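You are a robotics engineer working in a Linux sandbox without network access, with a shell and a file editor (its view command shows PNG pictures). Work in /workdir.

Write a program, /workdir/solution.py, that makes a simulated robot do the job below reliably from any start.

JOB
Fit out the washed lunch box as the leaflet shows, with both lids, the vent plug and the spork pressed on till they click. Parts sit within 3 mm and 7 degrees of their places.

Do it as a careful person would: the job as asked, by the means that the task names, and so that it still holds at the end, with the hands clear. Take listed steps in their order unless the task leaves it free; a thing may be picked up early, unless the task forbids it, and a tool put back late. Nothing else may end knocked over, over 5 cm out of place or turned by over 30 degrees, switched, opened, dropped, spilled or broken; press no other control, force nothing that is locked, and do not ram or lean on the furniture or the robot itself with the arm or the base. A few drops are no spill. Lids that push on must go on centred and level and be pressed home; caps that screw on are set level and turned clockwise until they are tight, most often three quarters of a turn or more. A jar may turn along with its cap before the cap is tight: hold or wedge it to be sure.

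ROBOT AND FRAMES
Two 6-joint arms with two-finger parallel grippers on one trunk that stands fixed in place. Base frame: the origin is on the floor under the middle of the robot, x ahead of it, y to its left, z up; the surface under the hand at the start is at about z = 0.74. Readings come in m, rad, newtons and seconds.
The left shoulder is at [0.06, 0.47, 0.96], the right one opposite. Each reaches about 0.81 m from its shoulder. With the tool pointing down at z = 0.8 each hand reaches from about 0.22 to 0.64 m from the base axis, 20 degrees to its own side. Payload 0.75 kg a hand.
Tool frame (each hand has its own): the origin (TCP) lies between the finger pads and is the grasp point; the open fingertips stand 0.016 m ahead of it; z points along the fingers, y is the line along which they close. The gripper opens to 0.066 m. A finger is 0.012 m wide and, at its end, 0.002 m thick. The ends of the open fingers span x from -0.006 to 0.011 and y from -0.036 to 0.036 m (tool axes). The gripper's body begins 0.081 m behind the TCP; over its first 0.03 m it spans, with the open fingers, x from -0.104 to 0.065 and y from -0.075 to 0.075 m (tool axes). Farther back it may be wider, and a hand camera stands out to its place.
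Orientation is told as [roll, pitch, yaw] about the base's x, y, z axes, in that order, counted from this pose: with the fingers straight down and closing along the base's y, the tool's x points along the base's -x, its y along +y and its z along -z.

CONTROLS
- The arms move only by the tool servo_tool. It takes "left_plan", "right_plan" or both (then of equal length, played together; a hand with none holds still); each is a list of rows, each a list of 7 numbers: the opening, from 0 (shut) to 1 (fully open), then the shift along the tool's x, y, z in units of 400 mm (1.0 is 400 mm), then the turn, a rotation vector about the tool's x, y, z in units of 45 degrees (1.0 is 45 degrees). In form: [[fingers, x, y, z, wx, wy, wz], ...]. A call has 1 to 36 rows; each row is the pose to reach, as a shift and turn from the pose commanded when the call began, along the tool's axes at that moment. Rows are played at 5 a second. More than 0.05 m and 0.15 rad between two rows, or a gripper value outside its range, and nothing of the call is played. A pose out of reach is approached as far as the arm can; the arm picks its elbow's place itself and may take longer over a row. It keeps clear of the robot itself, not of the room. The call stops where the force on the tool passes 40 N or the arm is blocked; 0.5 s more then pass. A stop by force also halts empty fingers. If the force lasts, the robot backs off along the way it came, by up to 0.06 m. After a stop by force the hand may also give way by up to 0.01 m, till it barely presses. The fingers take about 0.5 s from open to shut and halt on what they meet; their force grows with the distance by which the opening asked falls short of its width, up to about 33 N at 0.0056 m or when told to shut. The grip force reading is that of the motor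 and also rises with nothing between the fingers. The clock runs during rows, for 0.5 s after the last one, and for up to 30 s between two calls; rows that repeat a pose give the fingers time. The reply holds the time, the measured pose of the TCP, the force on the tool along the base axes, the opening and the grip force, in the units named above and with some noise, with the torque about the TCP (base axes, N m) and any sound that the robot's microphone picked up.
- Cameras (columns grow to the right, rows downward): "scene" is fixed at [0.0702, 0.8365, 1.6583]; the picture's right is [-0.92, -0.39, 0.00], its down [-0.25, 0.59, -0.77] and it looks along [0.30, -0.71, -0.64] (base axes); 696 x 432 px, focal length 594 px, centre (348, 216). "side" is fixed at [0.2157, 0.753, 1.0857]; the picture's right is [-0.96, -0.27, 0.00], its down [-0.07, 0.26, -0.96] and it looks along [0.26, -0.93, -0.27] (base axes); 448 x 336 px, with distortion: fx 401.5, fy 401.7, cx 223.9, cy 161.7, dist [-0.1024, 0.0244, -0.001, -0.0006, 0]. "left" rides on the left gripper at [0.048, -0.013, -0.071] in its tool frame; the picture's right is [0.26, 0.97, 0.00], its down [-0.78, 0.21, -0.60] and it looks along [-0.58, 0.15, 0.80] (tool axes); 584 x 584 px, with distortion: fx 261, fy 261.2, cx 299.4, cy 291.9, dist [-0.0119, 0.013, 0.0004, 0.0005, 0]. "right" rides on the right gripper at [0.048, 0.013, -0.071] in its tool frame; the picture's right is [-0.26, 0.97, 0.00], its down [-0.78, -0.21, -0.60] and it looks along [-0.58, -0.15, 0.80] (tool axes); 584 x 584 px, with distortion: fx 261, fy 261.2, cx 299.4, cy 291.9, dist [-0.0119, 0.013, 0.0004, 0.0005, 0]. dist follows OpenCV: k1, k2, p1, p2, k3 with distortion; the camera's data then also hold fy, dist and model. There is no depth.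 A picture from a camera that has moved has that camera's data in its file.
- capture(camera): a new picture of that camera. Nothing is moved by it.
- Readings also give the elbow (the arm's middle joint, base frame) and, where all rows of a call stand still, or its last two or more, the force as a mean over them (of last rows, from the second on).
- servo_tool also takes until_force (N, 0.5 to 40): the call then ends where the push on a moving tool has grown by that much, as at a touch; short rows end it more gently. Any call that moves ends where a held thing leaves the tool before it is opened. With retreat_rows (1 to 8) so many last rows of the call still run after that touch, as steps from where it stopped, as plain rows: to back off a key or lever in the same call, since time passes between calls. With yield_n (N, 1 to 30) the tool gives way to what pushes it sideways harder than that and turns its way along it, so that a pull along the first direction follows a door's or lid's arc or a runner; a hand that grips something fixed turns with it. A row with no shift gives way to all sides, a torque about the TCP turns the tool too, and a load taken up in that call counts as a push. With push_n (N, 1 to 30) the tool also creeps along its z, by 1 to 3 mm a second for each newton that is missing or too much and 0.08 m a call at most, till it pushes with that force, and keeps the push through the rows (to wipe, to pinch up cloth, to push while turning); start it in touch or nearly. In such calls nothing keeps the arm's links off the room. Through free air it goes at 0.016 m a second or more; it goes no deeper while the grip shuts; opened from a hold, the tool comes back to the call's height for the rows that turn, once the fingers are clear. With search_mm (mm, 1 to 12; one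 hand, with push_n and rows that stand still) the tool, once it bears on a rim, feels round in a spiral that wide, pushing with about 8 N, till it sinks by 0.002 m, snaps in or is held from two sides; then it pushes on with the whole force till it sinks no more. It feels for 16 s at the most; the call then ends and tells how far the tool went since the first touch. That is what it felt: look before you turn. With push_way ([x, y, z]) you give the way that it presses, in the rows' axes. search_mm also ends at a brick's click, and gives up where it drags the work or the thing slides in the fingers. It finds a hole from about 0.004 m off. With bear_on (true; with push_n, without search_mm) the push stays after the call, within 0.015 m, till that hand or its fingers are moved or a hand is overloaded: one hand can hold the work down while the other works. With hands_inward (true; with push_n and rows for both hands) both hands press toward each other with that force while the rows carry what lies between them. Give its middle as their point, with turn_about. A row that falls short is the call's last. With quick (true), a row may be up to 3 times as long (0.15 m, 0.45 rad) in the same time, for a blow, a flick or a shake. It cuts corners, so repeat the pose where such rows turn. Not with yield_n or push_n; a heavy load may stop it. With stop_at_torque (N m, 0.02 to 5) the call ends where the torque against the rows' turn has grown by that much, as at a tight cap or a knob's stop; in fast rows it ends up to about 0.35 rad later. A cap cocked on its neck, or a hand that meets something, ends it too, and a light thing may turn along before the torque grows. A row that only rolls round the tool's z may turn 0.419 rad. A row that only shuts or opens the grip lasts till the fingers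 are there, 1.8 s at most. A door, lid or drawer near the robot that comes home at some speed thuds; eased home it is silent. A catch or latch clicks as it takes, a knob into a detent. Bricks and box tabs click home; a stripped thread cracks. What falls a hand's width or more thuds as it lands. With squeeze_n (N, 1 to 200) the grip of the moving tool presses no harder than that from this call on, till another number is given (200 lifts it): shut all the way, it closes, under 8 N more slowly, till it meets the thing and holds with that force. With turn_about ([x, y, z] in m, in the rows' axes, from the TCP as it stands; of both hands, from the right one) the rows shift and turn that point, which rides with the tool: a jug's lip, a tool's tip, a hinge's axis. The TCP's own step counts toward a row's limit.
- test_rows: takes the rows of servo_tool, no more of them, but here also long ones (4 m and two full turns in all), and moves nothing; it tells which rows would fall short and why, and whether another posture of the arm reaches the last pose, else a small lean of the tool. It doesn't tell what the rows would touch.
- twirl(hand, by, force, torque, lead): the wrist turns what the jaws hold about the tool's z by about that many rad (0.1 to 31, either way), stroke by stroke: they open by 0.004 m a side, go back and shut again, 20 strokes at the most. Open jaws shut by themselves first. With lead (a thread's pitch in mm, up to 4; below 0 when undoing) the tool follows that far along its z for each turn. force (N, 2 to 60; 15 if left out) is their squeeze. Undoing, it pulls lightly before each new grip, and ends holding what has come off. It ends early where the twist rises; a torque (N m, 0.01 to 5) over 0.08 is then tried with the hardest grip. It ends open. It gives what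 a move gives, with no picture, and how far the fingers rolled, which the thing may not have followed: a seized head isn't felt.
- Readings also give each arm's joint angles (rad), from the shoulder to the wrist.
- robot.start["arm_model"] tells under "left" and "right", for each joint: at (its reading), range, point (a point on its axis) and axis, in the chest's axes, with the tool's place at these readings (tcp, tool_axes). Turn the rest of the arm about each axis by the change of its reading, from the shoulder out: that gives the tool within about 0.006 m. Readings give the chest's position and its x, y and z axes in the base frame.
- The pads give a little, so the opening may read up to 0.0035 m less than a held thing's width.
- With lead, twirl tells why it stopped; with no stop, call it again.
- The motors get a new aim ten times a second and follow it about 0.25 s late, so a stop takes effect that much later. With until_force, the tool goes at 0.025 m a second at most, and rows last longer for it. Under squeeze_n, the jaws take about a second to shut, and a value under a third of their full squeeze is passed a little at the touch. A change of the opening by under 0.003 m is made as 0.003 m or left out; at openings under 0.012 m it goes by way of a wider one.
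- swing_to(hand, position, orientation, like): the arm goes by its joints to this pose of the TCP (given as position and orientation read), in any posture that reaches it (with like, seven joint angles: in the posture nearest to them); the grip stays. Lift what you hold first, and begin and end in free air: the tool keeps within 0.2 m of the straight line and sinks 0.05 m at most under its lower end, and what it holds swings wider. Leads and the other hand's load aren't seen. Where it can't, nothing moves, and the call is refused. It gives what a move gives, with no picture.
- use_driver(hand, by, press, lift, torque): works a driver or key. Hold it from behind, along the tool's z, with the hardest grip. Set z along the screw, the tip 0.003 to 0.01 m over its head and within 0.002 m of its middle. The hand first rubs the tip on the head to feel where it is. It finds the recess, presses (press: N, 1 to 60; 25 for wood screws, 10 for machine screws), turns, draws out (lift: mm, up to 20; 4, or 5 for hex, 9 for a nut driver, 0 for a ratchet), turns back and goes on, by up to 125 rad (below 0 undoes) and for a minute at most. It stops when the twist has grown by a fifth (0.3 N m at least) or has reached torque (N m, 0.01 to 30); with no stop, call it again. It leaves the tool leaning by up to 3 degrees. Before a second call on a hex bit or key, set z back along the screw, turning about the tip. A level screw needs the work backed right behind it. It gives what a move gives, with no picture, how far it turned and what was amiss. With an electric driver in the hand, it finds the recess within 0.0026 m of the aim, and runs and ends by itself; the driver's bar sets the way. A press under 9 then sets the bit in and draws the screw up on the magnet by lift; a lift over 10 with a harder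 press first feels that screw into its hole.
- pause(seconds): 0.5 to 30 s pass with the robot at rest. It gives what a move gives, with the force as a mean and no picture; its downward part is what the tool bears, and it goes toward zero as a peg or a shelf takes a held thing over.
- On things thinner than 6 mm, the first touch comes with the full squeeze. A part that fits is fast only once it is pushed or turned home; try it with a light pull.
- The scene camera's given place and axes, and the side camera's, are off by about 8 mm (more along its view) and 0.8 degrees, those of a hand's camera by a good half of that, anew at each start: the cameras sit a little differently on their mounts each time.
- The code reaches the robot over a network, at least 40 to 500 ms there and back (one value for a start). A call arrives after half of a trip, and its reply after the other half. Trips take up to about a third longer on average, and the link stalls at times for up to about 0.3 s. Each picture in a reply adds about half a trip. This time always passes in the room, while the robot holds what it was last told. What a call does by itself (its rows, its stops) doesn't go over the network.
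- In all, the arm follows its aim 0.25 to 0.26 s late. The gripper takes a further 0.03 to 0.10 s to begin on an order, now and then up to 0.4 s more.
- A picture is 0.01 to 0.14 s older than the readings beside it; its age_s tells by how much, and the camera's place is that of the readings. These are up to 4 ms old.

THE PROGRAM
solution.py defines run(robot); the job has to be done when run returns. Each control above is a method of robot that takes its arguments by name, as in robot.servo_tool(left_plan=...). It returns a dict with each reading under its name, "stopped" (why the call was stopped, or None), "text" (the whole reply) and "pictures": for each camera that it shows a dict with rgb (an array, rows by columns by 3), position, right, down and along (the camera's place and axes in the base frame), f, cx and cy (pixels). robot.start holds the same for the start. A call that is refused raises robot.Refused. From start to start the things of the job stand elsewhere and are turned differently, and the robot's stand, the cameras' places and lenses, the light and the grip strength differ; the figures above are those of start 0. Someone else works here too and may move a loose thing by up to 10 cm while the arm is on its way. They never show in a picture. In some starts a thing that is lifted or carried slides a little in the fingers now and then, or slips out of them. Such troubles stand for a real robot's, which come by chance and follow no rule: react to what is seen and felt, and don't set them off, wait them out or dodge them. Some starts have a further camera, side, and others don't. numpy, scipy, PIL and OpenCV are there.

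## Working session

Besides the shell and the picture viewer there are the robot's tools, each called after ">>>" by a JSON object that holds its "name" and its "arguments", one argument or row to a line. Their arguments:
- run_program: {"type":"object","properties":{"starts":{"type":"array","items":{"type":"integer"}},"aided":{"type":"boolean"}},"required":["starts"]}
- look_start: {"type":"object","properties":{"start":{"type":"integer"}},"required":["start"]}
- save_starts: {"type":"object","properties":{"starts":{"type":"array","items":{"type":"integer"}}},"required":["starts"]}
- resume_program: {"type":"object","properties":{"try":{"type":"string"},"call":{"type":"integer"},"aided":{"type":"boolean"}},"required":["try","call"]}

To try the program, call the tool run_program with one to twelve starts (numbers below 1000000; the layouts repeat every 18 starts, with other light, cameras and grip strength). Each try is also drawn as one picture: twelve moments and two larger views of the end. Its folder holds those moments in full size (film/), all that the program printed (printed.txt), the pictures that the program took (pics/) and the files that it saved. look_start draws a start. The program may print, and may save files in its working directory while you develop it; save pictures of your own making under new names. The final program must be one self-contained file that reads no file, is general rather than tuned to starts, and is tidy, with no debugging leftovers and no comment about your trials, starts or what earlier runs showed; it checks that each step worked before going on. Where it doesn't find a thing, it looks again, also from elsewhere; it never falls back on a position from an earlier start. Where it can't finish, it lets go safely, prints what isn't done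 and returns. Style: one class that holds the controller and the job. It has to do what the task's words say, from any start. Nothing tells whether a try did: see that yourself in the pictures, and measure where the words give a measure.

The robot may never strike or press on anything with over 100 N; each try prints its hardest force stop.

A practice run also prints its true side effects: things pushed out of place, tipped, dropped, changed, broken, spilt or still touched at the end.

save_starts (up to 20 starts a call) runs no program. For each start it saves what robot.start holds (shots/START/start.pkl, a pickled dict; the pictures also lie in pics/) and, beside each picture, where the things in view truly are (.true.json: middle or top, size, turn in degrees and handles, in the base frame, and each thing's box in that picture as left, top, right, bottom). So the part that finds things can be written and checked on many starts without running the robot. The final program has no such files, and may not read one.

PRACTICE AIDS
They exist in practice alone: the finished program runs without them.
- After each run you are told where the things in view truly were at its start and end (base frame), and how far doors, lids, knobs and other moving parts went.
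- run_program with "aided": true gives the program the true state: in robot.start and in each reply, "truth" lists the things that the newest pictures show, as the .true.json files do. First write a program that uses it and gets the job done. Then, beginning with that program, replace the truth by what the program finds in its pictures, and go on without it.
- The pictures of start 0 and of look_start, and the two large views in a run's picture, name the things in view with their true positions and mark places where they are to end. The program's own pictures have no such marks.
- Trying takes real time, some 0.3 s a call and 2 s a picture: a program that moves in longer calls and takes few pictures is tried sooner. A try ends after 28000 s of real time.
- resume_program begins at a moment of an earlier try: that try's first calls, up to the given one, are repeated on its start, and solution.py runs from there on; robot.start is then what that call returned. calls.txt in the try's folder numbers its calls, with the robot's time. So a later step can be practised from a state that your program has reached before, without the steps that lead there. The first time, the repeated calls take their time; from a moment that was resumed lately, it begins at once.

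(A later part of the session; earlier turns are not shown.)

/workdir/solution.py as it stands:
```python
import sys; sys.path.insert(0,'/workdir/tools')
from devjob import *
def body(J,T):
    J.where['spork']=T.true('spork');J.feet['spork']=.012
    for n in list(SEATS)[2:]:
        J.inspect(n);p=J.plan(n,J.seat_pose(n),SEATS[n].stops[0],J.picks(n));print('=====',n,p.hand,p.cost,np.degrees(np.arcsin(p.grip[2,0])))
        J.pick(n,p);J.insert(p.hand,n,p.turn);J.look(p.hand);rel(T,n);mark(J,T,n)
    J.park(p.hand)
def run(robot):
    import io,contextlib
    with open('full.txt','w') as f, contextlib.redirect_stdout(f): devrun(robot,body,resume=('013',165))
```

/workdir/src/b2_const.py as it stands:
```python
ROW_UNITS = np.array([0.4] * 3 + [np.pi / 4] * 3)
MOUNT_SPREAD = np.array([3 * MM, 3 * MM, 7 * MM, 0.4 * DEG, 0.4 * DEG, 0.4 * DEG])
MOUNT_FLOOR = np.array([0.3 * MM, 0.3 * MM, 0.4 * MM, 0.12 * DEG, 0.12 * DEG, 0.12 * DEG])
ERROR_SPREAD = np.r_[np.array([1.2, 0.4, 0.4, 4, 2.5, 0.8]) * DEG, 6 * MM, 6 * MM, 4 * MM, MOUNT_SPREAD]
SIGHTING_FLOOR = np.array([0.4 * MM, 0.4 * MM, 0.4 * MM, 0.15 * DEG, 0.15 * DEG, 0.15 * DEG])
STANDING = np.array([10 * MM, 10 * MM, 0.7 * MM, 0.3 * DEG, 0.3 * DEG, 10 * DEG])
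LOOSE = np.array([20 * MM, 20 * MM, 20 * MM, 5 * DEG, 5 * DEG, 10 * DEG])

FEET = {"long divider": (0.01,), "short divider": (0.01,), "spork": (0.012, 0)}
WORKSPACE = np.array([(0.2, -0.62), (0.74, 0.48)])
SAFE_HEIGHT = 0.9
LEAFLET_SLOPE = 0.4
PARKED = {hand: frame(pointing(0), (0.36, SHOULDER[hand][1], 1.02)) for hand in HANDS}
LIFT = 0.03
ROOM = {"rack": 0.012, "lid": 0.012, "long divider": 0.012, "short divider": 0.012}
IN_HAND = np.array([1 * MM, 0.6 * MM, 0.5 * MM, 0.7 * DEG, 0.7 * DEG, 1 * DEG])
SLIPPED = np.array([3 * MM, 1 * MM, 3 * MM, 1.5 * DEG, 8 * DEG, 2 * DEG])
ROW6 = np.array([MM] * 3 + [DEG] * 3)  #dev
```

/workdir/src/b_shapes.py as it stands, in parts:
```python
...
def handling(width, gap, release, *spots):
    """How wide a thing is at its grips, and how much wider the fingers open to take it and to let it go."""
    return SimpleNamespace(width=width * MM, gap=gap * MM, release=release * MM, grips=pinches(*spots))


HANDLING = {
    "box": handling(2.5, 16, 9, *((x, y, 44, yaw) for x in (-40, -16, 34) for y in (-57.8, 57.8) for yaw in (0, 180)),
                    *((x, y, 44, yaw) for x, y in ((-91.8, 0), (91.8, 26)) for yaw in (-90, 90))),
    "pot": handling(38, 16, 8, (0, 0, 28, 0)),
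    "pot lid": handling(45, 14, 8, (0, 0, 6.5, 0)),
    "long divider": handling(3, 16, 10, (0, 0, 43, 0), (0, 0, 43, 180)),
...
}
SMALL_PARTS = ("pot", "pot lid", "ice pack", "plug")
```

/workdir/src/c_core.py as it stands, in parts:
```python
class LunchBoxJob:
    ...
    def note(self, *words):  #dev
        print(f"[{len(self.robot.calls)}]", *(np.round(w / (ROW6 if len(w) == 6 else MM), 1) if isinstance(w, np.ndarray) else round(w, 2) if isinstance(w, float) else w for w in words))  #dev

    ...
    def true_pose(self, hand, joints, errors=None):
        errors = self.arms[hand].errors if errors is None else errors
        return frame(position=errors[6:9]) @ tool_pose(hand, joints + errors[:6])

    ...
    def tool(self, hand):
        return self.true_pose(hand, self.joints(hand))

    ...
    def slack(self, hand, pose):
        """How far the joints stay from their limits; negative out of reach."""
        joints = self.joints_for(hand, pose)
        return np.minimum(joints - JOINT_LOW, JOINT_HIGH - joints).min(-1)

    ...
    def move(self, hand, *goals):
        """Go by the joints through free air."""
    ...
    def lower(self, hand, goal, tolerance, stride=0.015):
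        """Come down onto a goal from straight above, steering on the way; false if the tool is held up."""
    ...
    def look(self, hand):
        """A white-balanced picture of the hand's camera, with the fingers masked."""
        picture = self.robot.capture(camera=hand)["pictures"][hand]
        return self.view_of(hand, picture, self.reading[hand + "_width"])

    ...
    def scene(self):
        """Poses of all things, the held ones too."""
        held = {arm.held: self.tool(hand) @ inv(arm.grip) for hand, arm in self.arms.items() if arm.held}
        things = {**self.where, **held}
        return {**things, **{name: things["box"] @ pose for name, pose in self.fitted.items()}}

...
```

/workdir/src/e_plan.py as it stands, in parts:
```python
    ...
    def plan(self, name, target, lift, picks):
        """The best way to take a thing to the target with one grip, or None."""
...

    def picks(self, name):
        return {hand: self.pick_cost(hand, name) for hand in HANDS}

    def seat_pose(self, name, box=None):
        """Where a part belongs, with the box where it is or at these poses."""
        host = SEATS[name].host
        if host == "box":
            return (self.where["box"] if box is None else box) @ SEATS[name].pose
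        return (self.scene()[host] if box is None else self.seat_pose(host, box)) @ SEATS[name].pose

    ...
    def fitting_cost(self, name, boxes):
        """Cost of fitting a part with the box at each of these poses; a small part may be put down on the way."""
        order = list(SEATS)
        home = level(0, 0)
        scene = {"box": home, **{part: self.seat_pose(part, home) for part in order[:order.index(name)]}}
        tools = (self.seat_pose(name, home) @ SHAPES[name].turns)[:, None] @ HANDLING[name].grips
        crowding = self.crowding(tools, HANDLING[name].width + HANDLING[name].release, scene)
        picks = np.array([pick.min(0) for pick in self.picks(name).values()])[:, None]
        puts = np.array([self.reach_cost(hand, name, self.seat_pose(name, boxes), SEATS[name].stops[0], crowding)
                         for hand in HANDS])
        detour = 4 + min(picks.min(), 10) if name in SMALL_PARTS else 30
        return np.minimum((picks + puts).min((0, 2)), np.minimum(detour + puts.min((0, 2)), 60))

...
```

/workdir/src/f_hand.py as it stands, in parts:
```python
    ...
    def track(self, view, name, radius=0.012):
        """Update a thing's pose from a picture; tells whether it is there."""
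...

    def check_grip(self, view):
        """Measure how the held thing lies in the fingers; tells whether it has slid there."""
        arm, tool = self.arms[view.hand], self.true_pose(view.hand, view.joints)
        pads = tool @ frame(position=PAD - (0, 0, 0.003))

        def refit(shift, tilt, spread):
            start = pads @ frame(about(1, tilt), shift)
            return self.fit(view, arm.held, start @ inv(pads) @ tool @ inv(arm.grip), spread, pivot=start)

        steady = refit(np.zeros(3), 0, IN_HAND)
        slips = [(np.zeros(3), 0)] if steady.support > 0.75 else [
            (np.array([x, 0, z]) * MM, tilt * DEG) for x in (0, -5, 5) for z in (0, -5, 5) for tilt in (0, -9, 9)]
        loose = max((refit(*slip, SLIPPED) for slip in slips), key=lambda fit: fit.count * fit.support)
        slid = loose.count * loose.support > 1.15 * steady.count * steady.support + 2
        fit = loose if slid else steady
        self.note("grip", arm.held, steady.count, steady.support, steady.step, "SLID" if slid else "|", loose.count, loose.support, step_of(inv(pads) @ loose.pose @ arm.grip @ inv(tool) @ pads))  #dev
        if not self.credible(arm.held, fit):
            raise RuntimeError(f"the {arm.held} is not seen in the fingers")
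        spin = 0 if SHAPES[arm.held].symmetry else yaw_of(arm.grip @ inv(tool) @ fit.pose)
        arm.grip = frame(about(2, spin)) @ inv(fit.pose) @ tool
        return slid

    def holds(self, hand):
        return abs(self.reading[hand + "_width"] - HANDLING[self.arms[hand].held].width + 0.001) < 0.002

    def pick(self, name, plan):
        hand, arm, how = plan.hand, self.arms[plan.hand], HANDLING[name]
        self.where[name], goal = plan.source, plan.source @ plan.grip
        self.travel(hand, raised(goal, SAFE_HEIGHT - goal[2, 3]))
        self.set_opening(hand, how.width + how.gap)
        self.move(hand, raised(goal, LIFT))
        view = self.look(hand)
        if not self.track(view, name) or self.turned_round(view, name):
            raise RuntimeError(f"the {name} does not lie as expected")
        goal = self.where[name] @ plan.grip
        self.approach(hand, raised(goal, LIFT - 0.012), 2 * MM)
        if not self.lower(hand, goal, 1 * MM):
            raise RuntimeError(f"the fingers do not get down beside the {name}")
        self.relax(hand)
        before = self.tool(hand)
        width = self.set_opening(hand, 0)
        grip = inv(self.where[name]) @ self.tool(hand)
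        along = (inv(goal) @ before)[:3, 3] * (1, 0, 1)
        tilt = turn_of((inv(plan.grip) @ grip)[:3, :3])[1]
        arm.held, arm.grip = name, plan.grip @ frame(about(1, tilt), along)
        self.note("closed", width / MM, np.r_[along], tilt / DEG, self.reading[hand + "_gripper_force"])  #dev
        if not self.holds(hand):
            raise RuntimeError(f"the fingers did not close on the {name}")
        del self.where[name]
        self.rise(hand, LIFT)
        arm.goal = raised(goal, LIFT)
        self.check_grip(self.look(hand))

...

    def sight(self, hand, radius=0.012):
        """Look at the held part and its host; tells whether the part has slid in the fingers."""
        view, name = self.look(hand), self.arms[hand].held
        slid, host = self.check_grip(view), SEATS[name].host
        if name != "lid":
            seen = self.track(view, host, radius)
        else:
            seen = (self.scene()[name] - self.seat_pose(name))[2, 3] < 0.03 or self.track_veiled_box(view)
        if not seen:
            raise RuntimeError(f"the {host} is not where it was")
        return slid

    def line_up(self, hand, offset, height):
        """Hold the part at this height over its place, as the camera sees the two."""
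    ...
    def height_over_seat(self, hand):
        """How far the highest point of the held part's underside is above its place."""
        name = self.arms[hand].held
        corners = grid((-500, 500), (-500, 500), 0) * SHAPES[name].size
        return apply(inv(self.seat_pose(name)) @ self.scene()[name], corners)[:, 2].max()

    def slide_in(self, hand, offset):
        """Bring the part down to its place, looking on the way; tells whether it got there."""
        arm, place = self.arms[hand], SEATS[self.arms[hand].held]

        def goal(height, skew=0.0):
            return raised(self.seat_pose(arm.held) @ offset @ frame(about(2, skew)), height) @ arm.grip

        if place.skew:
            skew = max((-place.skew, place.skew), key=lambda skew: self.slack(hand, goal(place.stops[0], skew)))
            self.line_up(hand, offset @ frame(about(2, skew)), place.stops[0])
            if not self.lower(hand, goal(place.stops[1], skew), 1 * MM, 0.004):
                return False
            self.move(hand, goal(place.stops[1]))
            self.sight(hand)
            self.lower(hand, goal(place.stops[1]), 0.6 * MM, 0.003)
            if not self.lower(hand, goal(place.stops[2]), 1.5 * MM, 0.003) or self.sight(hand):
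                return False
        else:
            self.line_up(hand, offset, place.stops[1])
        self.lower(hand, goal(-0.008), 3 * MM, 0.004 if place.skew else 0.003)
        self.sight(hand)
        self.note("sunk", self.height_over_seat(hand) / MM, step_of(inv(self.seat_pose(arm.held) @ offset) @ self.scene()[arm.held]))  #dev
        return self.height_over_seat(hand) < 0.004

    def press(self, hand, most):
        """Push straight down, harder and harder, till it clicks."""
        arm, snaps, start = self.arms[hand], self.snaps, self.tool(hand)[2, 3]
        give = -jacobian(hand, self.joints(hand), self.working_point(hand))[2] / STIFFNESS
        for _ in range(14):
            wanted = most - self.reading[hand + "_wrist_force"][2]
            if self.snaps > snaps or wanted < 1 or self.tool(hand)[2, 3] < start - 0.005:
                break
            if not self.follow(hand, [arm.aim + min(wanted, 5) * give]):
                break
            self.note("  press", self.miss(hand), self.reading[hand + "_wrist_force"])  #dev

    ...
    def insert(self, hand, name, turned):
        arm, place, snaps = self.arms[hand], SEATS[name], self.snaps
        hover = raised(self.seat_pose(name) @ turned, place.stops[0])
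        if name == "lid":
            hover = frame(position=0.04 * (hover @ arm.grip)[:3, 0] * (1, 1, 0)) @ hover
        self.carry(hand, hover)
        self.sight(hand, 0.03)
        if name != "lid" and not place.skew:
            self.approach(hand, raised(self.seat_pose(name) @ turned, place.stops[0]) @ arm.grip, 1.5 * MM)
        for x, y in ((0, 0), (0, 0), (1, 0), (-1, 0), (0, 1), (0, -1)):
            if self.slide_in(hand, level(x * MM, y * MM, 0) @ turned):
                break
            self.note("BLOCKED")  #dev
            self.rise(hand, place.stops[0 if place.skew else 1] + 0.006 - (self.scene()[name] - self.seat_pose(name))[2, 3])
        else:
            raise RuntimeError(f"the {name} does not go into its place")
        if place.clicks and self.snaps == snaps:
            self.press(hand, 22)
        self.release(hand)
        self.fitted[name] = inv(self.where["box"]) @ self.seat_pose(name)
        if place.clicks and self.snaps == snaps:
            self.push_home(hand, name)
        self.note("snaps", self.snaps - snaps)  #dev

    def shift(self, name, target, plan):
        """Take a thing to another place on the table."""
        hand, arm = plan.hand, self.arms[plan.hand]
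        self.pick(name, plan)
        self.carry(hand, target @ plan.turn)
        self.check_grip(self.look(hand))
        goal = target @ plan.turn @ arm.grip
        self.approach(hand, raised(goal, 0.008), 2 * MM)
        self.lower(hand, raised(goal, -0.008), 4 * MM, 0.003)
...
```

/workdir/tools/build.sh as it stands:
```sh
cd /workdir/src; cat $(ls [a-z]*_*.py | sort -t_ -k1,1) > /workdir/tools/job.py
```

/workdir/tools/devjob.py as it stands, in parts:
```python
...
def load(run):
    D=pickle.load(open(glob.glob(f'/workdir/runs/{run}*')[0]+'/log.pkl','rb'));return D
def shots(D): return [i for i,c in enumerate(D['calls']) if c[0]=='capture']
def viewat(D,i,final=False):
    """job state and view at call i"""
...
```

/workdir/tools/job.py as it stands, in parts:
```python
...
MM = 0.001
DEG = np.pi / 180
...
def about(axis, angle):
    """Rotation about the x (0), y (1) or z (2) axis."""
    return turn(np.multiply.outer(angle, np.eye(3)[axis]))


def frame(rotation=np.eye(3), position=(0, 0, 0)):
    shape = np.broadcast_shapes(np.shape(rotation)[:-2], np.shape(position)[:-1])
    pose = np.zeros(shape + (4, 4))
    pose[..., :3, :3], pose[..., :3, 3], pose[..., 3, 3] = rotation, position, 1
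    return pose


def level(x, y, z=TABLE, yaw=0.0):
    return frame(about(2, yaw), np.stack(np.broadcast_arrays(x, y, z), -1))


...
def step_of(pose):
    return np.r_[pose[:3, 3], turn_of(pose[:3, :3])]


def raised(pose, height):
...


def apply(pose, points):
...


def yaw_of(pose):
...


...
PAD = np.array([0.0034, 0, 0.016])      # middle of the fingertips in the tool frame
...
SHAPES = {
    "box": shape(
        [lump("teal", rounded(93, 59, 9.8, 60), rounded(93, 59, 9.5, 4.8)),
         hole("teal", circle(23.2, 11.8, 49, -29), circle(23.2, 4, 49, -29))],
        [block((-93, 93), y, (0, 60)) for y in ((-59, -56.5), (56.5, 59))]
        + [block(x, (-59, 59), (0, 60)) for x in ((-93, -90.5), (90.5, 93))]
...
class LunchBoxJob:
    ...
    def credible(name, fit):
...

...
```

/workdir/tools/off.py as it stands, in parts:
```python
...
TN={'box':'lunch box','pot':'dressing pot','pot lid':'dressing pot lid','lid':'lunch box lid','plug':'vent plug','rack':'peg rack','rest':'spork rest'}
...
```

View /workdir/view/a.png

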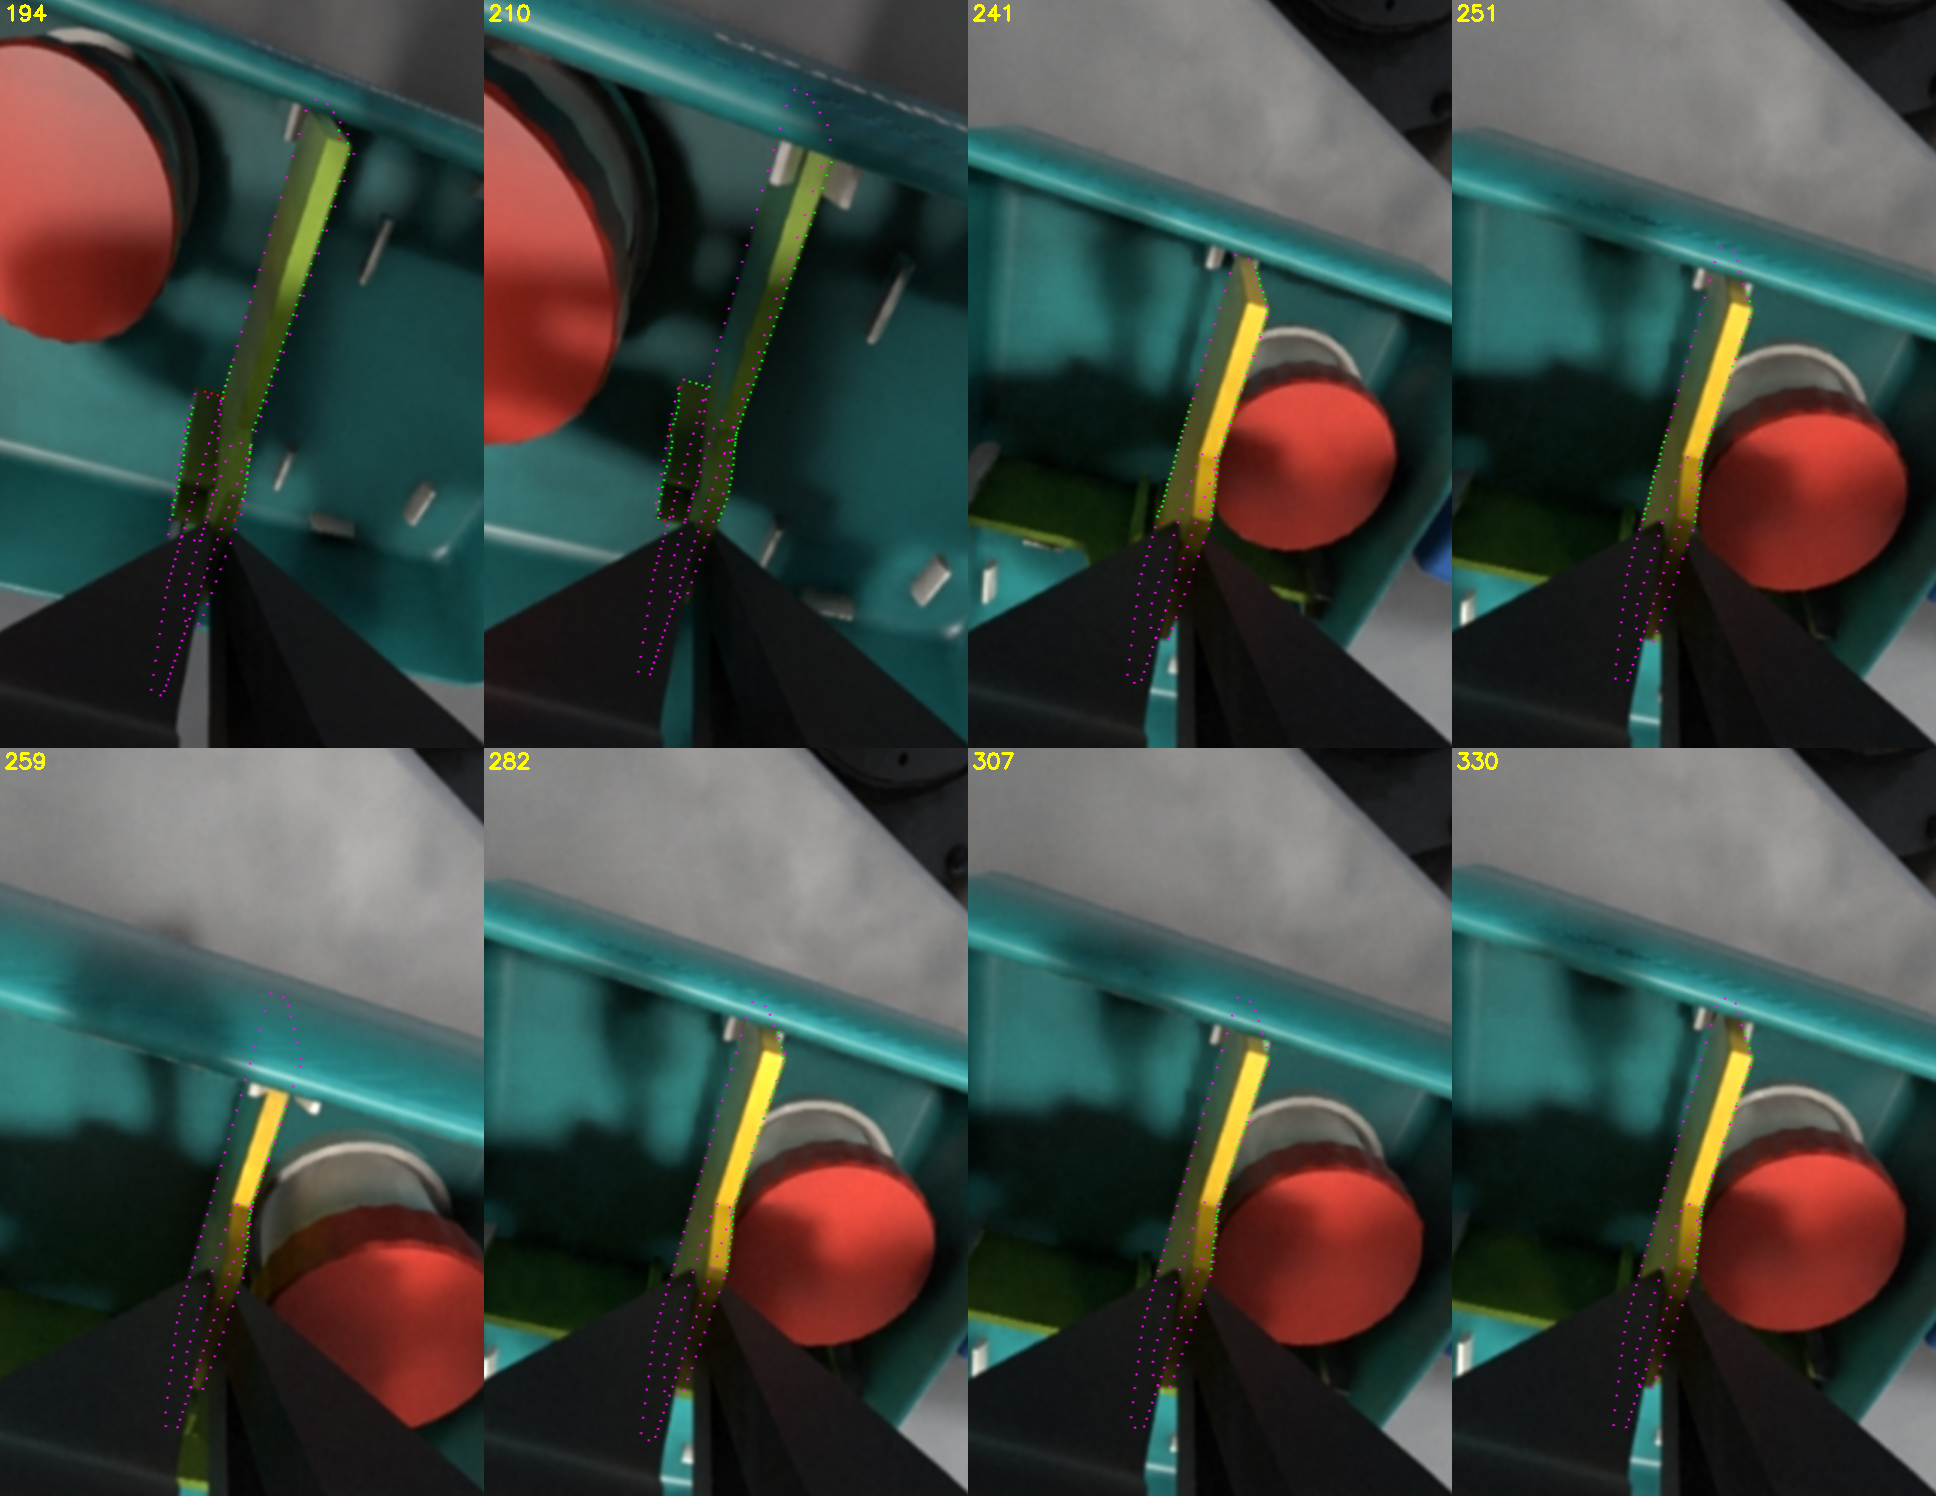

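```bash
cd /workdir/tools; cat > slips.py <<'E'
"""true pose of the held thing in the tool at every picture"""
from devjob import *
def slips(run):
  D=load(run);last=None
  for i in shots(D):
    n,kw,rec,st=D['calls'][i];st=pickle.loads(st);h=kw['camera'];arm=st['arms'][h]
    if not arm.held: last=None;continue
    J=LunchBoxJob(SimpleNamespace(start=D['start']));vars(J).update(st);t=[t for t in rec['truth'] if t['name']==TN.get(arm.held,arm.held)]
    if not t: continue
    c=(inv(J.tool(h))@np.r_[t[0]['centre'],1])[:3]*1000;e=apply(inv(arm.grip),SHAPES[arm.held].solids.reshape(-1,3));
    print(i+1,arm.held,'t %.0f'%J.reading['time'],'z true-tool %.1f'%((t[0]['centre'][2]-J.tool(h)[2,3])*1000),'tilt',t[0]['tilt'],'w %.1f'%(J.reading[h+'_width']*1000))
slips(sys.argv[1])
E
python3 slips.py 013 | head -22;  python3 slips.py 014 | tail -n +13| head -24; sed -n 18,40p ../runs/014_start15/full.txt
```

```text
58 box t 118 z true-tool -25.3 tilt 1 w 2.3
60 box t 120 z true-tool -25.1 tilt 1 w 2.3
82 pot t 150 z true-tool -23.3 tilt 0 w 37.1
84 pot t 154 z true-tool -22.6 tilt 0 w 37.1
89 pot t 160 z true-tool -23.4 tilt 1 w 37.1
100 pot t 172 z true-tool -23.1 tilt 0 w 37.1
130 pot lid t 206 z true-tool -12.0 tilt 0 w 44.4
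132 pot lid t 209 z true-tool -11.7 tilt 1 w 44.4
143 pot lid t 221 z true-tool -11.4 tilt 0 w 44.4
146 pot lid t 224 z true-tool -11.6 tilt 0 w 44.4
180 long divider t 264 z true-tool -27.4 tilt 0 w 8.1
182 long divider t 268 z true-tool -26.5 tilt 0 w 8.1
195 long divider t 282 z true-tool -26.4 tilt 1 w 8.1
198 long divider t 284 z true-tool -32.5 tilt 2 w 1.7
222 short divider t 313 z true-tool -32.4 tilt 0 w 1.7
224 short divider t 318 z true-tool -31.7 tilt 1 w 1.7
233 short divider t 328 z true-tool -32.2 tilt 0 w 1.7
240 short divider t 335 z true-tool -31.9 tilt 1 w 1.7
246 short divider t 341 z true-tool -32.4 tilt 1 w 1.7
274 ice pack t 375 z true-tool -13.8 tilt 1 w 41.2
276 ice pack t 378 z true-tool -94.6 tilt 142 w 0.0
281 ice pack t 384 z true-tool -49.5 tilt 142 w 0.0
188 long divider t 275 z true-tool -32.7 tilt 0 w 1.7
194 long divider t 281 z true-tool -39.5 tilt 1 w 1.7
200 long divider t 287 z true-tool -39.2 tilt 1 w 1.7
210 long divider t 298 z true-tool -39.1 tilt 0 w 1.7
230 short divider t 323 z true-tool -32.1 tilt 0 w 1.7
232 short divider t 329 z true-tool -31.9 tilt 0 w 1.7
236 short divider t 333 z true-tool -31.7 tilt 1 w 1.7
241 short divider t 339 z true-tool -31.7 tilt 1 w 1.7
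251 short divider t 350 z true-tool -31.4 tilt 0 w 1.7
259 short divider t 359 z true-tool -32.1 tilt 1 w 1.7
265 short divider t 367 z true-tool -31.2 tilt 3 w 1.7
274 short divider t 378 z true-tool -31.8 tilt 2 w 1.7
282 short divider t 387 z true-tool -31.4 tilt 2 w 1.7
287 short divider t 394 z true-tool -31.7 tilt 2 w 1.7
295 short divider t 402 z true-tool -32.2 tilt 1 w 1.7
307 short divider t 416 z true-tool -32.2 tilt 1 w 1.7
314 short divider t 425 z true-tool -31.8 tilt 5 w 1.7
319 short divider t 431 z true-tool -31.2 tilt 0 w 1.7
323 short divider t 435 z true-tool -31.6 tilt 1 w 1.7
330 short divider t 444 z true-tool -32.1 tilt 1 w 1.7
336 short divider t 451 z true-tool -32.1 tilt 8 w 1.7
342 short divider t 458 z true-tool -31.5 tilt 8 w 1.7
353 short divider t 472 z true-tool -31.5 tilt 8 w 1.7
357 short divider t 476 z true-tool -31.8 tilt 2 w 1.7
[186]     down [-0.1  0.6 -3.4  0.2  0.4  0. ] [0.2, -0.8, 0.6]
[187]     down [-0.2  0.4 -0.9  0.1  0.3  0. ] [0.1, 0.4, -0.2]
[187]   lowered 3 [-0.2  0.4 -0.9  0.1  0.3  0. ]
[188] grip long divider 100 0.86 [-0.1  0.   0.  -0.1  0.5 -0.1] | 81 0.92 [-1.1  0.3  1.2  0.2 -0.9 -0. ]
[188] track box 199 0.98 [-0.4 -0.1  0.3 -0.  -0.   0.1] [0.1 0.1 0.1 0.2 0.1 0.1]
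[188] line up 64.0 [ 0.2  0.4 -0.6 -0.3  0.1 -0.1]
[188]   lowered 0 [ 0.2  0.4 -0.6 -0.3  0.1 -0.1]
[189]     down [  0.2   0.6 -10.3  -0.2   0.2   0. ] [1.1, -1.2, 0.8]
[190]     down [ 0.5  0.6 -6.4 -0.2  0.1  0. ] [1.3, -0.5, 0.9]
[191]     down [ 0.4  0.8 -2.8 -0.2  0.1 -0. ] [-0.5, -2.1, 0.7]
[192]     down [ 0.   0.6 -0.6 -0.2  0.1  0.1] [-0.6, -0.4, 0.8]
[192]   lowered 4 [ 0.   0.6 -0.6 -0.2  0.1  0.1]
[194] grip long divider 55 0.82 [ 0.9 -0.5  0.8 -1.  -0.2 -0.6] SLID 62 0.9 [ 1.3 -0.1  5.8 -0.5 -0.1 -0.1]
[194] track box 254 0.82 [-0.   0.3  0.2 -0.1 -0.1 -0. ] [0.1 0.1 0.1 0.1 0.1 0. ]
[196]   lowered 2 [ 0.5 -0.4  8.9 -0.1  0.4  0. ]
[197]     down [-0.3  0.1 -7.5  0.1  0.6  0. ] [0.5, -0.1, 1.6]
[198]     down [-0.3  0.3 -4.3  0.2  0.6 -0. ] [0.5, -0.3, 0.7]
[199]     down [-0.2  0.3 -0.9  0.2  0.6 -0. ] [0.3, -0.7, 0.8]
[199]   lowered 3 [-0.2  0.3 -0.9  0.2  0.6 -0. ]
[200] grip long divider 77 0.69 [ 0.   0.1  0.   0.2  0.2 -0.1] | 80 0.7 [-0.8  0.4  2.   0.5 -1.   0.1]
[200] track box 232 0.93 [-0.   0.9 -0.3 -0.  -0.   0.1] [0.1 0.1 0.1 0.1 0.1 0.1]
[201]     down [ -0.   -0.8 -37.   -0.1   0.4   0. ] [0.8, -0.4, 0.2]
[202]     down [ -0.3  -0.4 -33.6  -0.1   0.4  -0. ] [0.6, 0.0, 0.7]
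```

```bash
cd /workdir/src; python3 - <<'E'
s=open('f_hand.py').read()
old=s[s.index("    def check_grip(self"):s.index("    def holds(self")]
new='''    def check_grip(self, view, fresh=False):
        """Measure how the held thing lies in the fingers; tells whether it has slid or tilted there."""
        arm, tool = self.arms[view.hand], self.true_pose(view.hand, view.joints)
        pads = tool @ frame(position=PAD - (0, 0, 0.003))

        def refit(drop, tilt, spread, reaches):
            start = raised(pads, -drop * MM) @ frame(about(1, tilt * DEG))
            fit = self.fit(view, arm.held, start @ inv(pads) @ tool @ inv(arm.grip), spread, pivot=start, reaches=reaches)
            fit.merit = fit.count * (1 - 0.002 * abs(drop) - 0.003 * abs(tilt) - 0.03 * (drop * tilt != 0))
            return fit

        fit = steady = refit(0, 0, SLIPPED, (7, 4, 2.5)) if fresh else refit(0, 0, IN_HAND, (3, 2.5))
        if steady.support < 0.7 or (steady.count < 150 and steady.support < 0.9):
            tilts = (0, -4, 4, -8, 8, -14, 14) + ((-22, 22, -32, 32) if steady.support < 0.5 else ())
            fit = max((refit(drop, tilt, SLIPPED, (4, 2.5)) for drop in (0, 3, 6, 9, -3) for tilt in tilts),
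                      key=lambda fit: fit.merit)
        if fit.merit < 1.06 * steady.count + 3:
            fit = steady
        self.note("grip", arm.held, steady.count, steady.support, steady.step, *(() if fit is steady else ("SLID", fit.count, fit.support, step_of(inv(pads) @ fit.pose @ arm.grip @ inv(tool) @ pads))))  #dev
        if fit.support < 0.35 or fit.count < 12:
            raise RuntimeError(f"the {arm.held} is not seen in the fingers")
        if fit is not steady or fit.support > 0.75:
            spin = 0 if SHAPES[arm.held].symmetry else yaw_of(arm.grip @ inv(tool) @ fit.pose)
            arm.grip = frame(about(2, spin)) @ inv(fit.pose) @ tool
        return fit is not steady

'''
s=s.replace(old,new)
s=s.replace('''        arm.goal = raised(goal, LIFT)
        self.check_grip(self.look(hand))''','''        arm.goal = raised(goal, LIFT)
        self.check_grip(self.look(hand), fresh=True)''')
open('f_hand.py','w').write(s)
s=open('b2_const.py').read()
s=s.replace("IN_HAND = np.array([1 * MM, 0.6 * MM, 0.5 * MM, 0.7 * DEG, 0.7 * DEG, 1 * DEG])","IN_HAND = np.array([0.4 * MM, 0.3 * MM, 0.3 * MM, 0.3 * DEG, 0.3 * DEG, 0.3 * DEG])")
s=s.replace("SLIPPED = np.array([3 * MM, 1 * MM, 3 * MM, 1.5 * DEG, 8 * DEG, 2 * DEG])","SLIPPED = np.array([1.2 * MM, 0.6 * MM, 0.8 * MM, 0.6 * DEG, 1.2 * DEG, 0.7 * DEG])")
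open('b2_const.py','w').write(s)
E
sh ../tools/build.sh; cd ../tools; cat > t15.py <<'E'
from devjob import *
for r,L in (('014',(183,188,194,200,210,232,236,241,251,259,336)),('013',(84,89,143,182,195,198,333,382,384,388))):
  D=load(r)
  for i in L:
    J,v,tr=viewat(D,i-1);J.robot=SimpleNamespace(calls=[0]*i);t=time.time()
    try:J.check_grip(v)
    except RuntimeError as e:print(e)
E
time python3 t15.py
```

```text
[183] grip long divider 99 0.85 [-0.1 -0.   0.   0.3 -0.2  0.1]
[188] grip long divider 103 0.89 [ 0.   0.   0.1 -0.   0.2 -0.1]
[194] grip long divider 86 0.74 [ 0.9 -0.5  0.5 -0.7 -0.1 -0.7] SLID 103 0.91 [ 1.2 -0.1  6.1 -0.2 -0.  -0.1]
[200] grip long divider 77 0.69 [ 0.1  0.  -0.   0.2  0.  -0.1]
[210] grip long divider 63 0.64 [ 0.1  0.   0.1 -0.2  0.1  0.2]
[232] grip short divider 64 0.78 [ 0.   0.  -0.   0.   0.   0.1]
[236] grip short divider 62 0.76 [-0.1 -0.   0.  -0.  -0.1  0. ]
[241] grip short divider 55 0.71 [ 0.2  0.  -0.   0.1  0.1 -0.1]
[251] grip short divider 47 0.59 [ 0.1 -0.  -0.  -0.1  0.  -0. ]
[259] grip short divider 24 0.43 [-0.2  0.1 -0.1 -0.1  0.   0.1]
[336] grip short divider 63 0.66 [-0.1 -0.2  0.1  0.5 -0.   0.4]
[84] grip pot 134 0.87 [-0.1  0.1  0.2 -0.   0.2  0. ]
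[89] grip pot 131 0.85 [-0.1  0.1  0.1 -0.1  0.2 -0. ]
[143] grip pot lid 91 0.98 [-0.   0.  -0.1 -0.  -0.1 -0. ]
[182] grip long divider 92 0.79 [ 0.1  0.  -0.1 -0.   0.   0. ]
[195] grip long divider 97 0.84 [-0.   0.1 -0.   0.1  0.4 -0.1]
[198] grip long divider 25 0.22 [-0.4  0.6 -0.  -0.4 -0.1  0.2] SLID 80 0.71 [ 2.9 -2.6  8.7  0.9 -5.4  0.8]
[333] grip lid 304 0.81 [ 0.   0.1 -0.1 -0.3  0.1 -0.1]
[382] grip plug 32 0.91 [-0.2  0.2  0.2 -0.   0.2  0. ]
[384] grip plug 28 0.85 [-0.4 -0.   0.4 -0.   0.1  0. ]
[388] grip plug 27 0.82 [-0.1 -0.1  0.2  0.   0.1  0. ] SLID 35 0.85 [ 0.2  0.1 -0.9 -0.  -2.   0. ]
real	0m19.543s
user	0m13.999s
sys	0m0.277s
```

```bash
cd /workdir/src; python3 - <<'E'
s=open('b_shapes.py').read()
old=s[s.index('    "pot": handling('):s.index("SMALL_PARTS")]
new='''    "pot": handling(38, 16, 8, (0, 0, 26, 0)),
    "pot lid": handling(45, 14, 8, (0, 0, 5.5, 0)),
    "long divider": handling(9, 16, 8, (0, -3, 27, 0), (0, -3, 27, 180)),
    "short divider": handling(3, 16, 9, (0, 0, 35, 0)),
    "ice pack": handling(42, 14, 9, (0, 0, 9, 90)),
    "lid": handling(14, 16, 10, (0, 0, 18, 0), (0, 0, 18, 180)),
    "plug": handling(20, 16, 8, (0, 0, 14, 0)),
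    "spork": handling(13, 14, 8, (-14, 0, 6.5, 0), (-14, 0, 6.5, 180)),
}


def seat(host, x, y, z, yaw, stops, within, skew=0, drop=0, clicks=False):
    """A part's place in its host; the heights above it at which it is lined up, and under which it
    has entered. A part as long as its gap passes the rim skewed. One for whose grip there is no room
    is let go in its guides, and drops."""
    return SimpleNamespace(host=host, pose=level(x * MM, y * MM, z * MM, yaw * DEG), stops=np.array(stops) * MM,
                           within=within * MM, skew=skew * DEG, drop=drop * MM, clicks=clicks)


# in the leaflet's order
SEATS = {
    "pot": seat("box", 49, -29, 4, 0, (66, 16), 4),
    "pot lid": seat("pot", 0, 0, 32, 0, (35, 16), 4, clicks=True),
    "long divider": seat("box", 8, 0, 4, 90, (64, 51), 14, skew=16),
    "short divider": seat("box", 50, 0, 4, 0, (64, 52), 22, skew=20, drop=13),
    "ice pack": seat("box", -43, 0, 4, 0, (66, 18), 4),
    "lid": seat("box", 0, 0, 54, 0, (45, 14), 4, clicks=True),
    "plug": seat("lid", 0, 36, 9, 0, (30, 16), 5, clicks=True),
    "spork": seat("lid", 0, -36, 10, 0, (30, 15), 5, clicks=True),
}
'''
s=s.replace(old,new)
open('b_shapes.py','w').write(s)

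s=open('e_plan.py').read()
s=s.replace('''        tools = (self.seat_pose(name, home) @ SHAPES[name].turns)[:, None] @ HANDLING[name].grips
''','''        tools = (raised(self.seat_pose(name, home), SEATS[name].drop) @ SHAPES[name].turns)[:, None] @ HANDLING[name].grips
''')
s=s.replace('''    def picks(self, name):''','''    def plan_fitting(self, name):
        place = SEATS[name]
        return self.plan(name, raised(self.seat_pose(name), place.drop), place.stops[0] - place.drop, self.picks(name))

    def picks(self, name):''')
open('e_plan.py','w').write(s)

s=open('f_hand.py').read()
s=s.replace('''        slid, host = self.check_grip(view), SEATS[name].host
''','''        slid, host = self.check_grip(view), self.beacon()
''')
s=s.replace('''    def sight(self, hand''','''    def beacon(self):
        """The thing by which the box is located."""
        return "lid" if "lid" in self.fitted else "box"

    def sight(self, hand''')
old=s[s.index("        if place.skew:\n            skew"):s.index("    def press(self")]
new='''        if place.skew:
            skew = max((-place.skew, place.skew), key=lambda skew: self.slack(hand, goal(place.stops[0], skew)))
            self.line_up(hand, offset @ frame(about(2, skew)), place.stops[0])
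            if not self.lower(hand, goal(place.stops[1], skew), 1 * MM, 0.005) or self.sight(hand):
                return False
            self.move(hand, goal(place.stops[1]))
            if self.sight(hand):
                return False
            self.lower(hand, goal(place.stops[1]), 0.6 * MM, 0.003)
            if self.lower(hand, goal(0.03), 1.5 * MM, 0.003):
                self.lower(hand, goal(place.drop or -0.008), 3 * MM, 0.005)
        else:
            self.line_up(hand, offset, place.stops[1])
            self.lower(hand, goal(-0.008), 3 * MM, 0.003)
            self.sight(hand)
        self.note("sunk", self.height_over_seat(hand) / MM, step_of(inv(self.seat_pose(arm.held) @ offset) @ self.scene()[arm.held]))  #dev
        return self.height_over_seat(hand) < place.within

'''
s=s.replace(old,new)
s=s.replace('''        for x, y in ((0, 0), (0, 0), (1, 0), (-1, 0), (0, 1), (0, -1)):''','''        for x, y in ((0, 0), (0, 0), (0, 1), (0, -1), (1, 0), (-1, 0)):''')
s=s.replace('''        self.note("snaps", self.snaps - snaps)  #dev
''','''        self.note("snaps", self.snaps - snaps)  #dev

    def measure(self, view, name):
        """A fitted part's pose in the box, as the picture shows it, or None."""
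        if not self.track(view, self.beacon()):
            return None
        fit = self.fit(view, name, self.scene()[name], SEATED)
        self.note("measure", name, fit.count, fit.support, step_of(inv(self.seat_pose(name)) @ fit.pose), fit.doubt)  #dev
        return inv(self.where["box"]) @ fit.pose if self.credible(name, fit) else None
''')
open('f_hand.py','w').write(s)
s=open('b2_const.py').read()
s=s.replace("SLIPPED =","SEATED = np.array([2 * MM, 2 * MM, 1 * MM, 1 * DEG, 1 * DEG, 3 * DEG])\nSLIPPED =")
open('b2_const.py','w').write(s)
E
sh ../tools/build.sh; cd ..; python3 - <<'E'
s=open('solution.py').read()
s=s.replace("p=J.plan(n,J.seat_pose(n),SEATS[n].stops[0],J.picks(n))","p=J.plan_fitting(n)").replace("J.look(p.hand);","J.measure(J.look(p.hand),n);")
open('solution.py','w').write(s)
E
```

```text
(no output)
```

>>> {"name": "resume_program", "arguments": {
  "try": "013_start15",
  "call": 165,
  "aided": true
}}

```text
start 15: the program ran to its end; ended at 375 s after 104 calls; force stops 0; side effects: none; picture: runs/015_start15/film.png
truly, at the start (base frame, m): lunch box middle [0.409, -0.071, 0.77], turned 153.0 degrees; dressing pot middle [0.335, 0.324, 0.76], turned 24.0 degrees; long divider middle [0.545, 0.168, 0.774], turned -65.0 degrees; short divider middle [0.507, 0.151, 0.774], turned -65.0 degrees; ice pack middle [0.297, 0.123, 0.751], turned 9.0 degrees; dressing pot lid middle [0.39, 0.14, 0.746], turned -150.0 degrees; lunch box lid middle [0.475, -0.352, 0.757], turned 96.0 degrees; vent plug middle [0.611, -0.097, 0.75], turned -93.0 degrees; spork middle [0.299, -0.267, 0.757], turned -92.0 degrees; spork rest middle [0.299, -0.262, 0.746], turned -92.0 degrees; peg rack middle [0.527, 0.16, 0.755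], turned -65.0 degrees
truly, at the end (base frame, m): lunch box middle [0.365, -0.001, 0.77], turned -163.0 degrees; long divider middle [0.355, -0.004, 0.768], turned -73.0 degrees; short divider middle [0.317, -0.016, 0.768], turned 18.0 degrees; ice pack middle [0.297, 0.123, 0.751], turned 9.0 degrees; dressing pot lid middle [0.309, 0.011, 0.782], turned -166.0 degrees; lunch box lid middle [0.475, -0.352, 0.757], turned 96.0 degrees; vent plug middle [0.611, -0.097, 0.75], turned -93.0 degrees; spork middle [0.299, -0.267, 0.757], turned -92.0 degrees; peg rack middle [0.527, 0.16, 0.755], turned -66.0 degrees; spork rest middle [0.299, -0.262, 0.746], turned -92.0 degrees
```

```bash
cd /workdir; grep -v "^\[[0-9]*\]     down\|lowered\|track box" runs/015_start15/full.txt | cut -c1-150 | head -150
```

```text
[167] track long divider 158 0.91 [-0.2  0.3  0.7  0.1  0.1 -0.1] [0.1 0.1 0.3 0.1 0.2 0.1]
[167] flip [(158, 0.91), (144, 0.84)]
===== long divider left 0.507416865792608 -10.0
[171] track long divider 154 0.86 [ 0.6 -0.1 -0.4 -0.1 -0.   0. ] [0.1 0.1 0.4 0.1 0.2 0.1]
[171] flip [(155, 0.87), (116, 0.69)]
[179] closed 8.1 [-0.3  0.  -1.1] -0.03 33.0
[181] grip long divider 99 0.9 [ 1.2  0.1 -0.2 -0.7  0.2 -0.1]
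[183] grip long divider 85 0.77 [ 0.1 -0.  -0.   0.2  0.1  0.1]
[189] grip long divider 86 0.77 [-0.1  0.   0.1  0.2  0.2  0.1]
[189] line up 64.0 [ 0.   1.  -0.2  0.  -0.2  0.1]
[198] grip long divider 84 0.77 [-0.1  0.   0.1  0.3  0.1  0.1]
[200] grip long divider 94 0.85 [ 0.1  0.   0.1  0.1 -0.5  0.2]
[216] sunk 1.17 [ 3.8  1.1 -0.4  0.3 -1.6  0.1]
[219] snaps 0
[220] measure long divider 84 0.66 [ 1.1 -0.4  0.2  1.1  0.3  0.4] [0.4 0.2 0.7 0.2 0.5 0.1]
TRUE long divider [11.4 -0.5  4. ] 89 tilt 0 [0.744, 0.792]
MARK long divider 221
[223] track short divider 107 0.88 [-0.1  1.1  0.3  0.1  0.  -0.4] [0.2 0.1 0.5 0.1 0.3 0.1]
===== short divider left 1.815181589912612 0.0
[227] track short divider 101 0.83 [ 0.8 -0.1  0.1  0.  -0.   0. ] [0.2 0.1 0.4 0.1 0.3 0.1]
[234] closed 2.0 [-0.5 -0.  -0.6] -1.1 33.2
[236] grip short divider 75 0.94 [ 1.3 -0.2 -0.3  0.2  0.1  0.2]
[238] grip short divider 58 0.72 [ 0.1  0.1 -0.1  0.   0.1  0.1]
[244] grip short divider 60 0.74 [ 0.   0.1 -0.1 -0.1  0.3  0. ]
[244] line up 64.0 [-0.6  0.3  0.7 -0.3  0.4 -0.2]
[252] grip short divider 57 0.71 [-0.1  0.1 -0.1 -0.   0.1  0.1]
[254] grip short divider 51 0.63 [ 0.2  0.  -0.1 -0.1  0.2  0. ]
[262] sunk 13.17 [-0.3  1.1 13.1  0.4  0.1 -0.1]
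[265] snaps 0
[266] measure short divider 68 0.86 [-0.9 -3.  -0.3 -3.2 -0.1  1.3] [1.5 0.1 1.  0.2 1.  0.2]
TRUE short divider [50.3  0.3  4. ] -179 tilt 0 [0.744, 0.792]
MARK short divider 267
[269] track ice pack 179 0.98 [ 0.3  0.4  1.  -0.1 -0.2  0.1] [0.1 0.1 0.2 0.3 0.3 0.1]
Traceback (most recent call last):
  File "/workdir/tools/devjob.py", line 29, in devrun
    try: body(J,T)
         ~~~~^^^^^
  File "solution.py", line 6, in body
    J.inspect(n);p=J.plan_fitting(n);print('=====',n,p.hand,p.cost,np.degrees(np.arcsin(p.grip[2,0])))
                                                     ^^^^^^
AttributeError: 'NoneType' object has no attribute 'hand'
```

```bash
cd /workdir/src; python3 - <<'E'
s=open('b_shapes.py').read()
s=s.replace('handling(42, 14, 9, (0, 0, 9, 90))','handling(42, 14, 5, (0, 0, 12, 90))')
open('b_shapes.py','w').write(s)
s=open('b2_const.py').read()
s=s.replace("SEATED = np.array([2 * MM, 2 * MM, 1 * MM, 1 * DEG, 1 * DEG, 3 * DEG])","SEATED = np.array([1.5 * MM, 1.5 * MM, 0.5 * MM, 0.2 * DEG, 0.2 * DEG, 2 * DEG])")
open('b2_const.py','w').write(s)
s=open('f_hand.py').read()
s=s.replace("self.scene()[name], SEATED)","self.scene()[name], SEATED, reaches=(4, 3, 2.5))")
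open('f_hand.py','w').write(s)
E
sh ../tools/build.sh; cd ..; sed -i "s/list(SEATS)\[2:\]/list(SEATS)[4:]/; s/resume=('013',165)/resume=('015',267)/" solution.py
```

```text
(no output)
```

>>> {"name": "resume_program", "arguments": {
  "try": "015_start15",
  "call": 267,
  "aided": true
}}

```text
start 15: the program ran to its end; ended at 417 s after 38 calls; force stops 0; side effects: lunch ice is still touched; picture: runs/016_start15/film.png
truly, at the start (base frame, m): lunch box middle [0.409, -0.071, 0.77], turned 153.0 degrees; dressing pot middle [0.335, 0.324, 0.76], turned 24.0 degrees; long divider middle [0.545, 0.168, 0.774], turned -65.0 degrees; short divider middle [0.507, 0.151, 0.774], turned -65.0 degrees; ice pack middle [0.297, 0.123, 0.751], turned 9.0 degrees; dressing pot lid middle [0.39, 0.14, 0.746], turned -150.0 degrees; lunch box lid middle [0.475, -0.352, 0.757], turned 96.0 degrees; vent plug middle [0.611, -0.097, 0.75], turned -93.0 degrees; spork middle [0.299, -0.267, 0.757], turned -92.0 degrees; spork rest middle [0.299, -0.262, 0.746], turned -92.0 degrees; peg rack middle [0.527, 0.16, 0.755], turned -65.0 degrees
truly, at the end (base frame, m): lunch box middle [0.367, -0.003, 0.77], turned -162.0 degrees; dressing pot middle [0.311, 0.01, 0.764], turned -21.0 degrees; long divider middle [0.356, -0.007, 0.768], turned -72.0 degrees; short divider middle [0.32, -0.018, 0.768], turned 18.0 degrees; ice pack middle [0.407, 0.009, 0.755], turned 18.0 degrees; dressing pot lid middle [0.311, 0.01, 0.782], turned -166.0 degrees; lunch box lid middle [0.475, -0.352, 0.757], turned 96.0 degrees; vent plug middle [0.611, -0.097, 0.75], turned -93.0 degrees; spork middle [0.299, -0.267, 0.757], turned -92.0 degrees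; peg rack middle [0.527, 0.16, 0.755], turned -66.0 degrees; spork rest middle [0.299, -0.262, 0.746], turned -92.0 degrees; leaflet middle [0.788, -0.015, 0.873], turned -101.0 degrees
```

```bash
cd /workdir; grep -v "^\[[0-9]*\]     down\|lowered" runs/016_start15/full.txt | cut -c1-150 | head -150
```

```text
[269] track ice pack 178 0.98 [ 0.2  0.4  1.1 -0.1 -0.1  0.2] [0.1 0.1 0.2 0.3 0.3 0.1]
===== ice pack left 1.8750413481189803 -10.0
[273] track ice pack 199 0.97 [-0.2  0.9  0.3  0.1 -0.1 -0. ] [0.1 0.1 0.1 0.2 0.3 0.1]
[283] closed 41.2 [-0.8 -0.  -1.6] -0.19 32.9
[285] grip ice pack 195 0.96 [ 1.2 -0.1  0.   0.3  0.  -0.3]
[287] grip ice pack 181 0.89 [ 0.  -0.   0.   0.1 -0.1 -0. ]
[287] track box 156 0.85 [ 1.   1.4  0.6  0.3 -0.4  0.1] [0.1 0.1 0.2 0.1 0.2 0.1]
[298] grip ice pack 168 0.82 [ 0.   0.1 -0.   0.1 -0.1  0.1]
[298] track box 176 0.97 [ 0.2  0.   0.4 -0.2 -0.2  0.1] [0.1 0.1 0.1 0.1 0.1 0.1]
[298] line up 18.0 [ 0.2 -0.4  3.5 -0.2  0.1  0.3]
[305] grip ice pack 153 0.76 [-0.6  0.   0.  -0.1  0.5 -0.2]
[305] track box 51 0.42 [-14.7   5.8  -0.8   0.1   0.2  -0.2] [10.   3.   0.7  0.3  0.3  1.3]
Traceback (most recent call last):
  File "/workdir/tools/devjob.py", line 29, in devrun
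    try: body(J,T)
         ~~~~^^^^^
  File "solution.py", line 7, in body
    J.pick(n,p);J.insert(p.hand,n,p.turn);J.measure(J.look(p.hand),n);rel(T,n);mark(J,T,n)
                ~~~~~~~~^^^^^^^^^^^^^^^^^
  File "/workdir/tools/job.py", line 1306, in insert
    if self.slide_in(hand, level(x * MM, y * MM, 0) @ turned):
       ~~~~~~~~~~~~~^^^^^^^^^^^^^^^^^^^^^^^^^^^^^^^^^^^^^^^^^
  File "/workdir/tools/job.py", line 1256, in slide_in
    self.sight(hand)
    ~~~~~~~~~~^^^^^^
  File "/workdir/tools/job.py", line 1212, in sight
    raise RuntimeError(f"the {host} is not where it was")
RuntimeError: the box is not where it was
```

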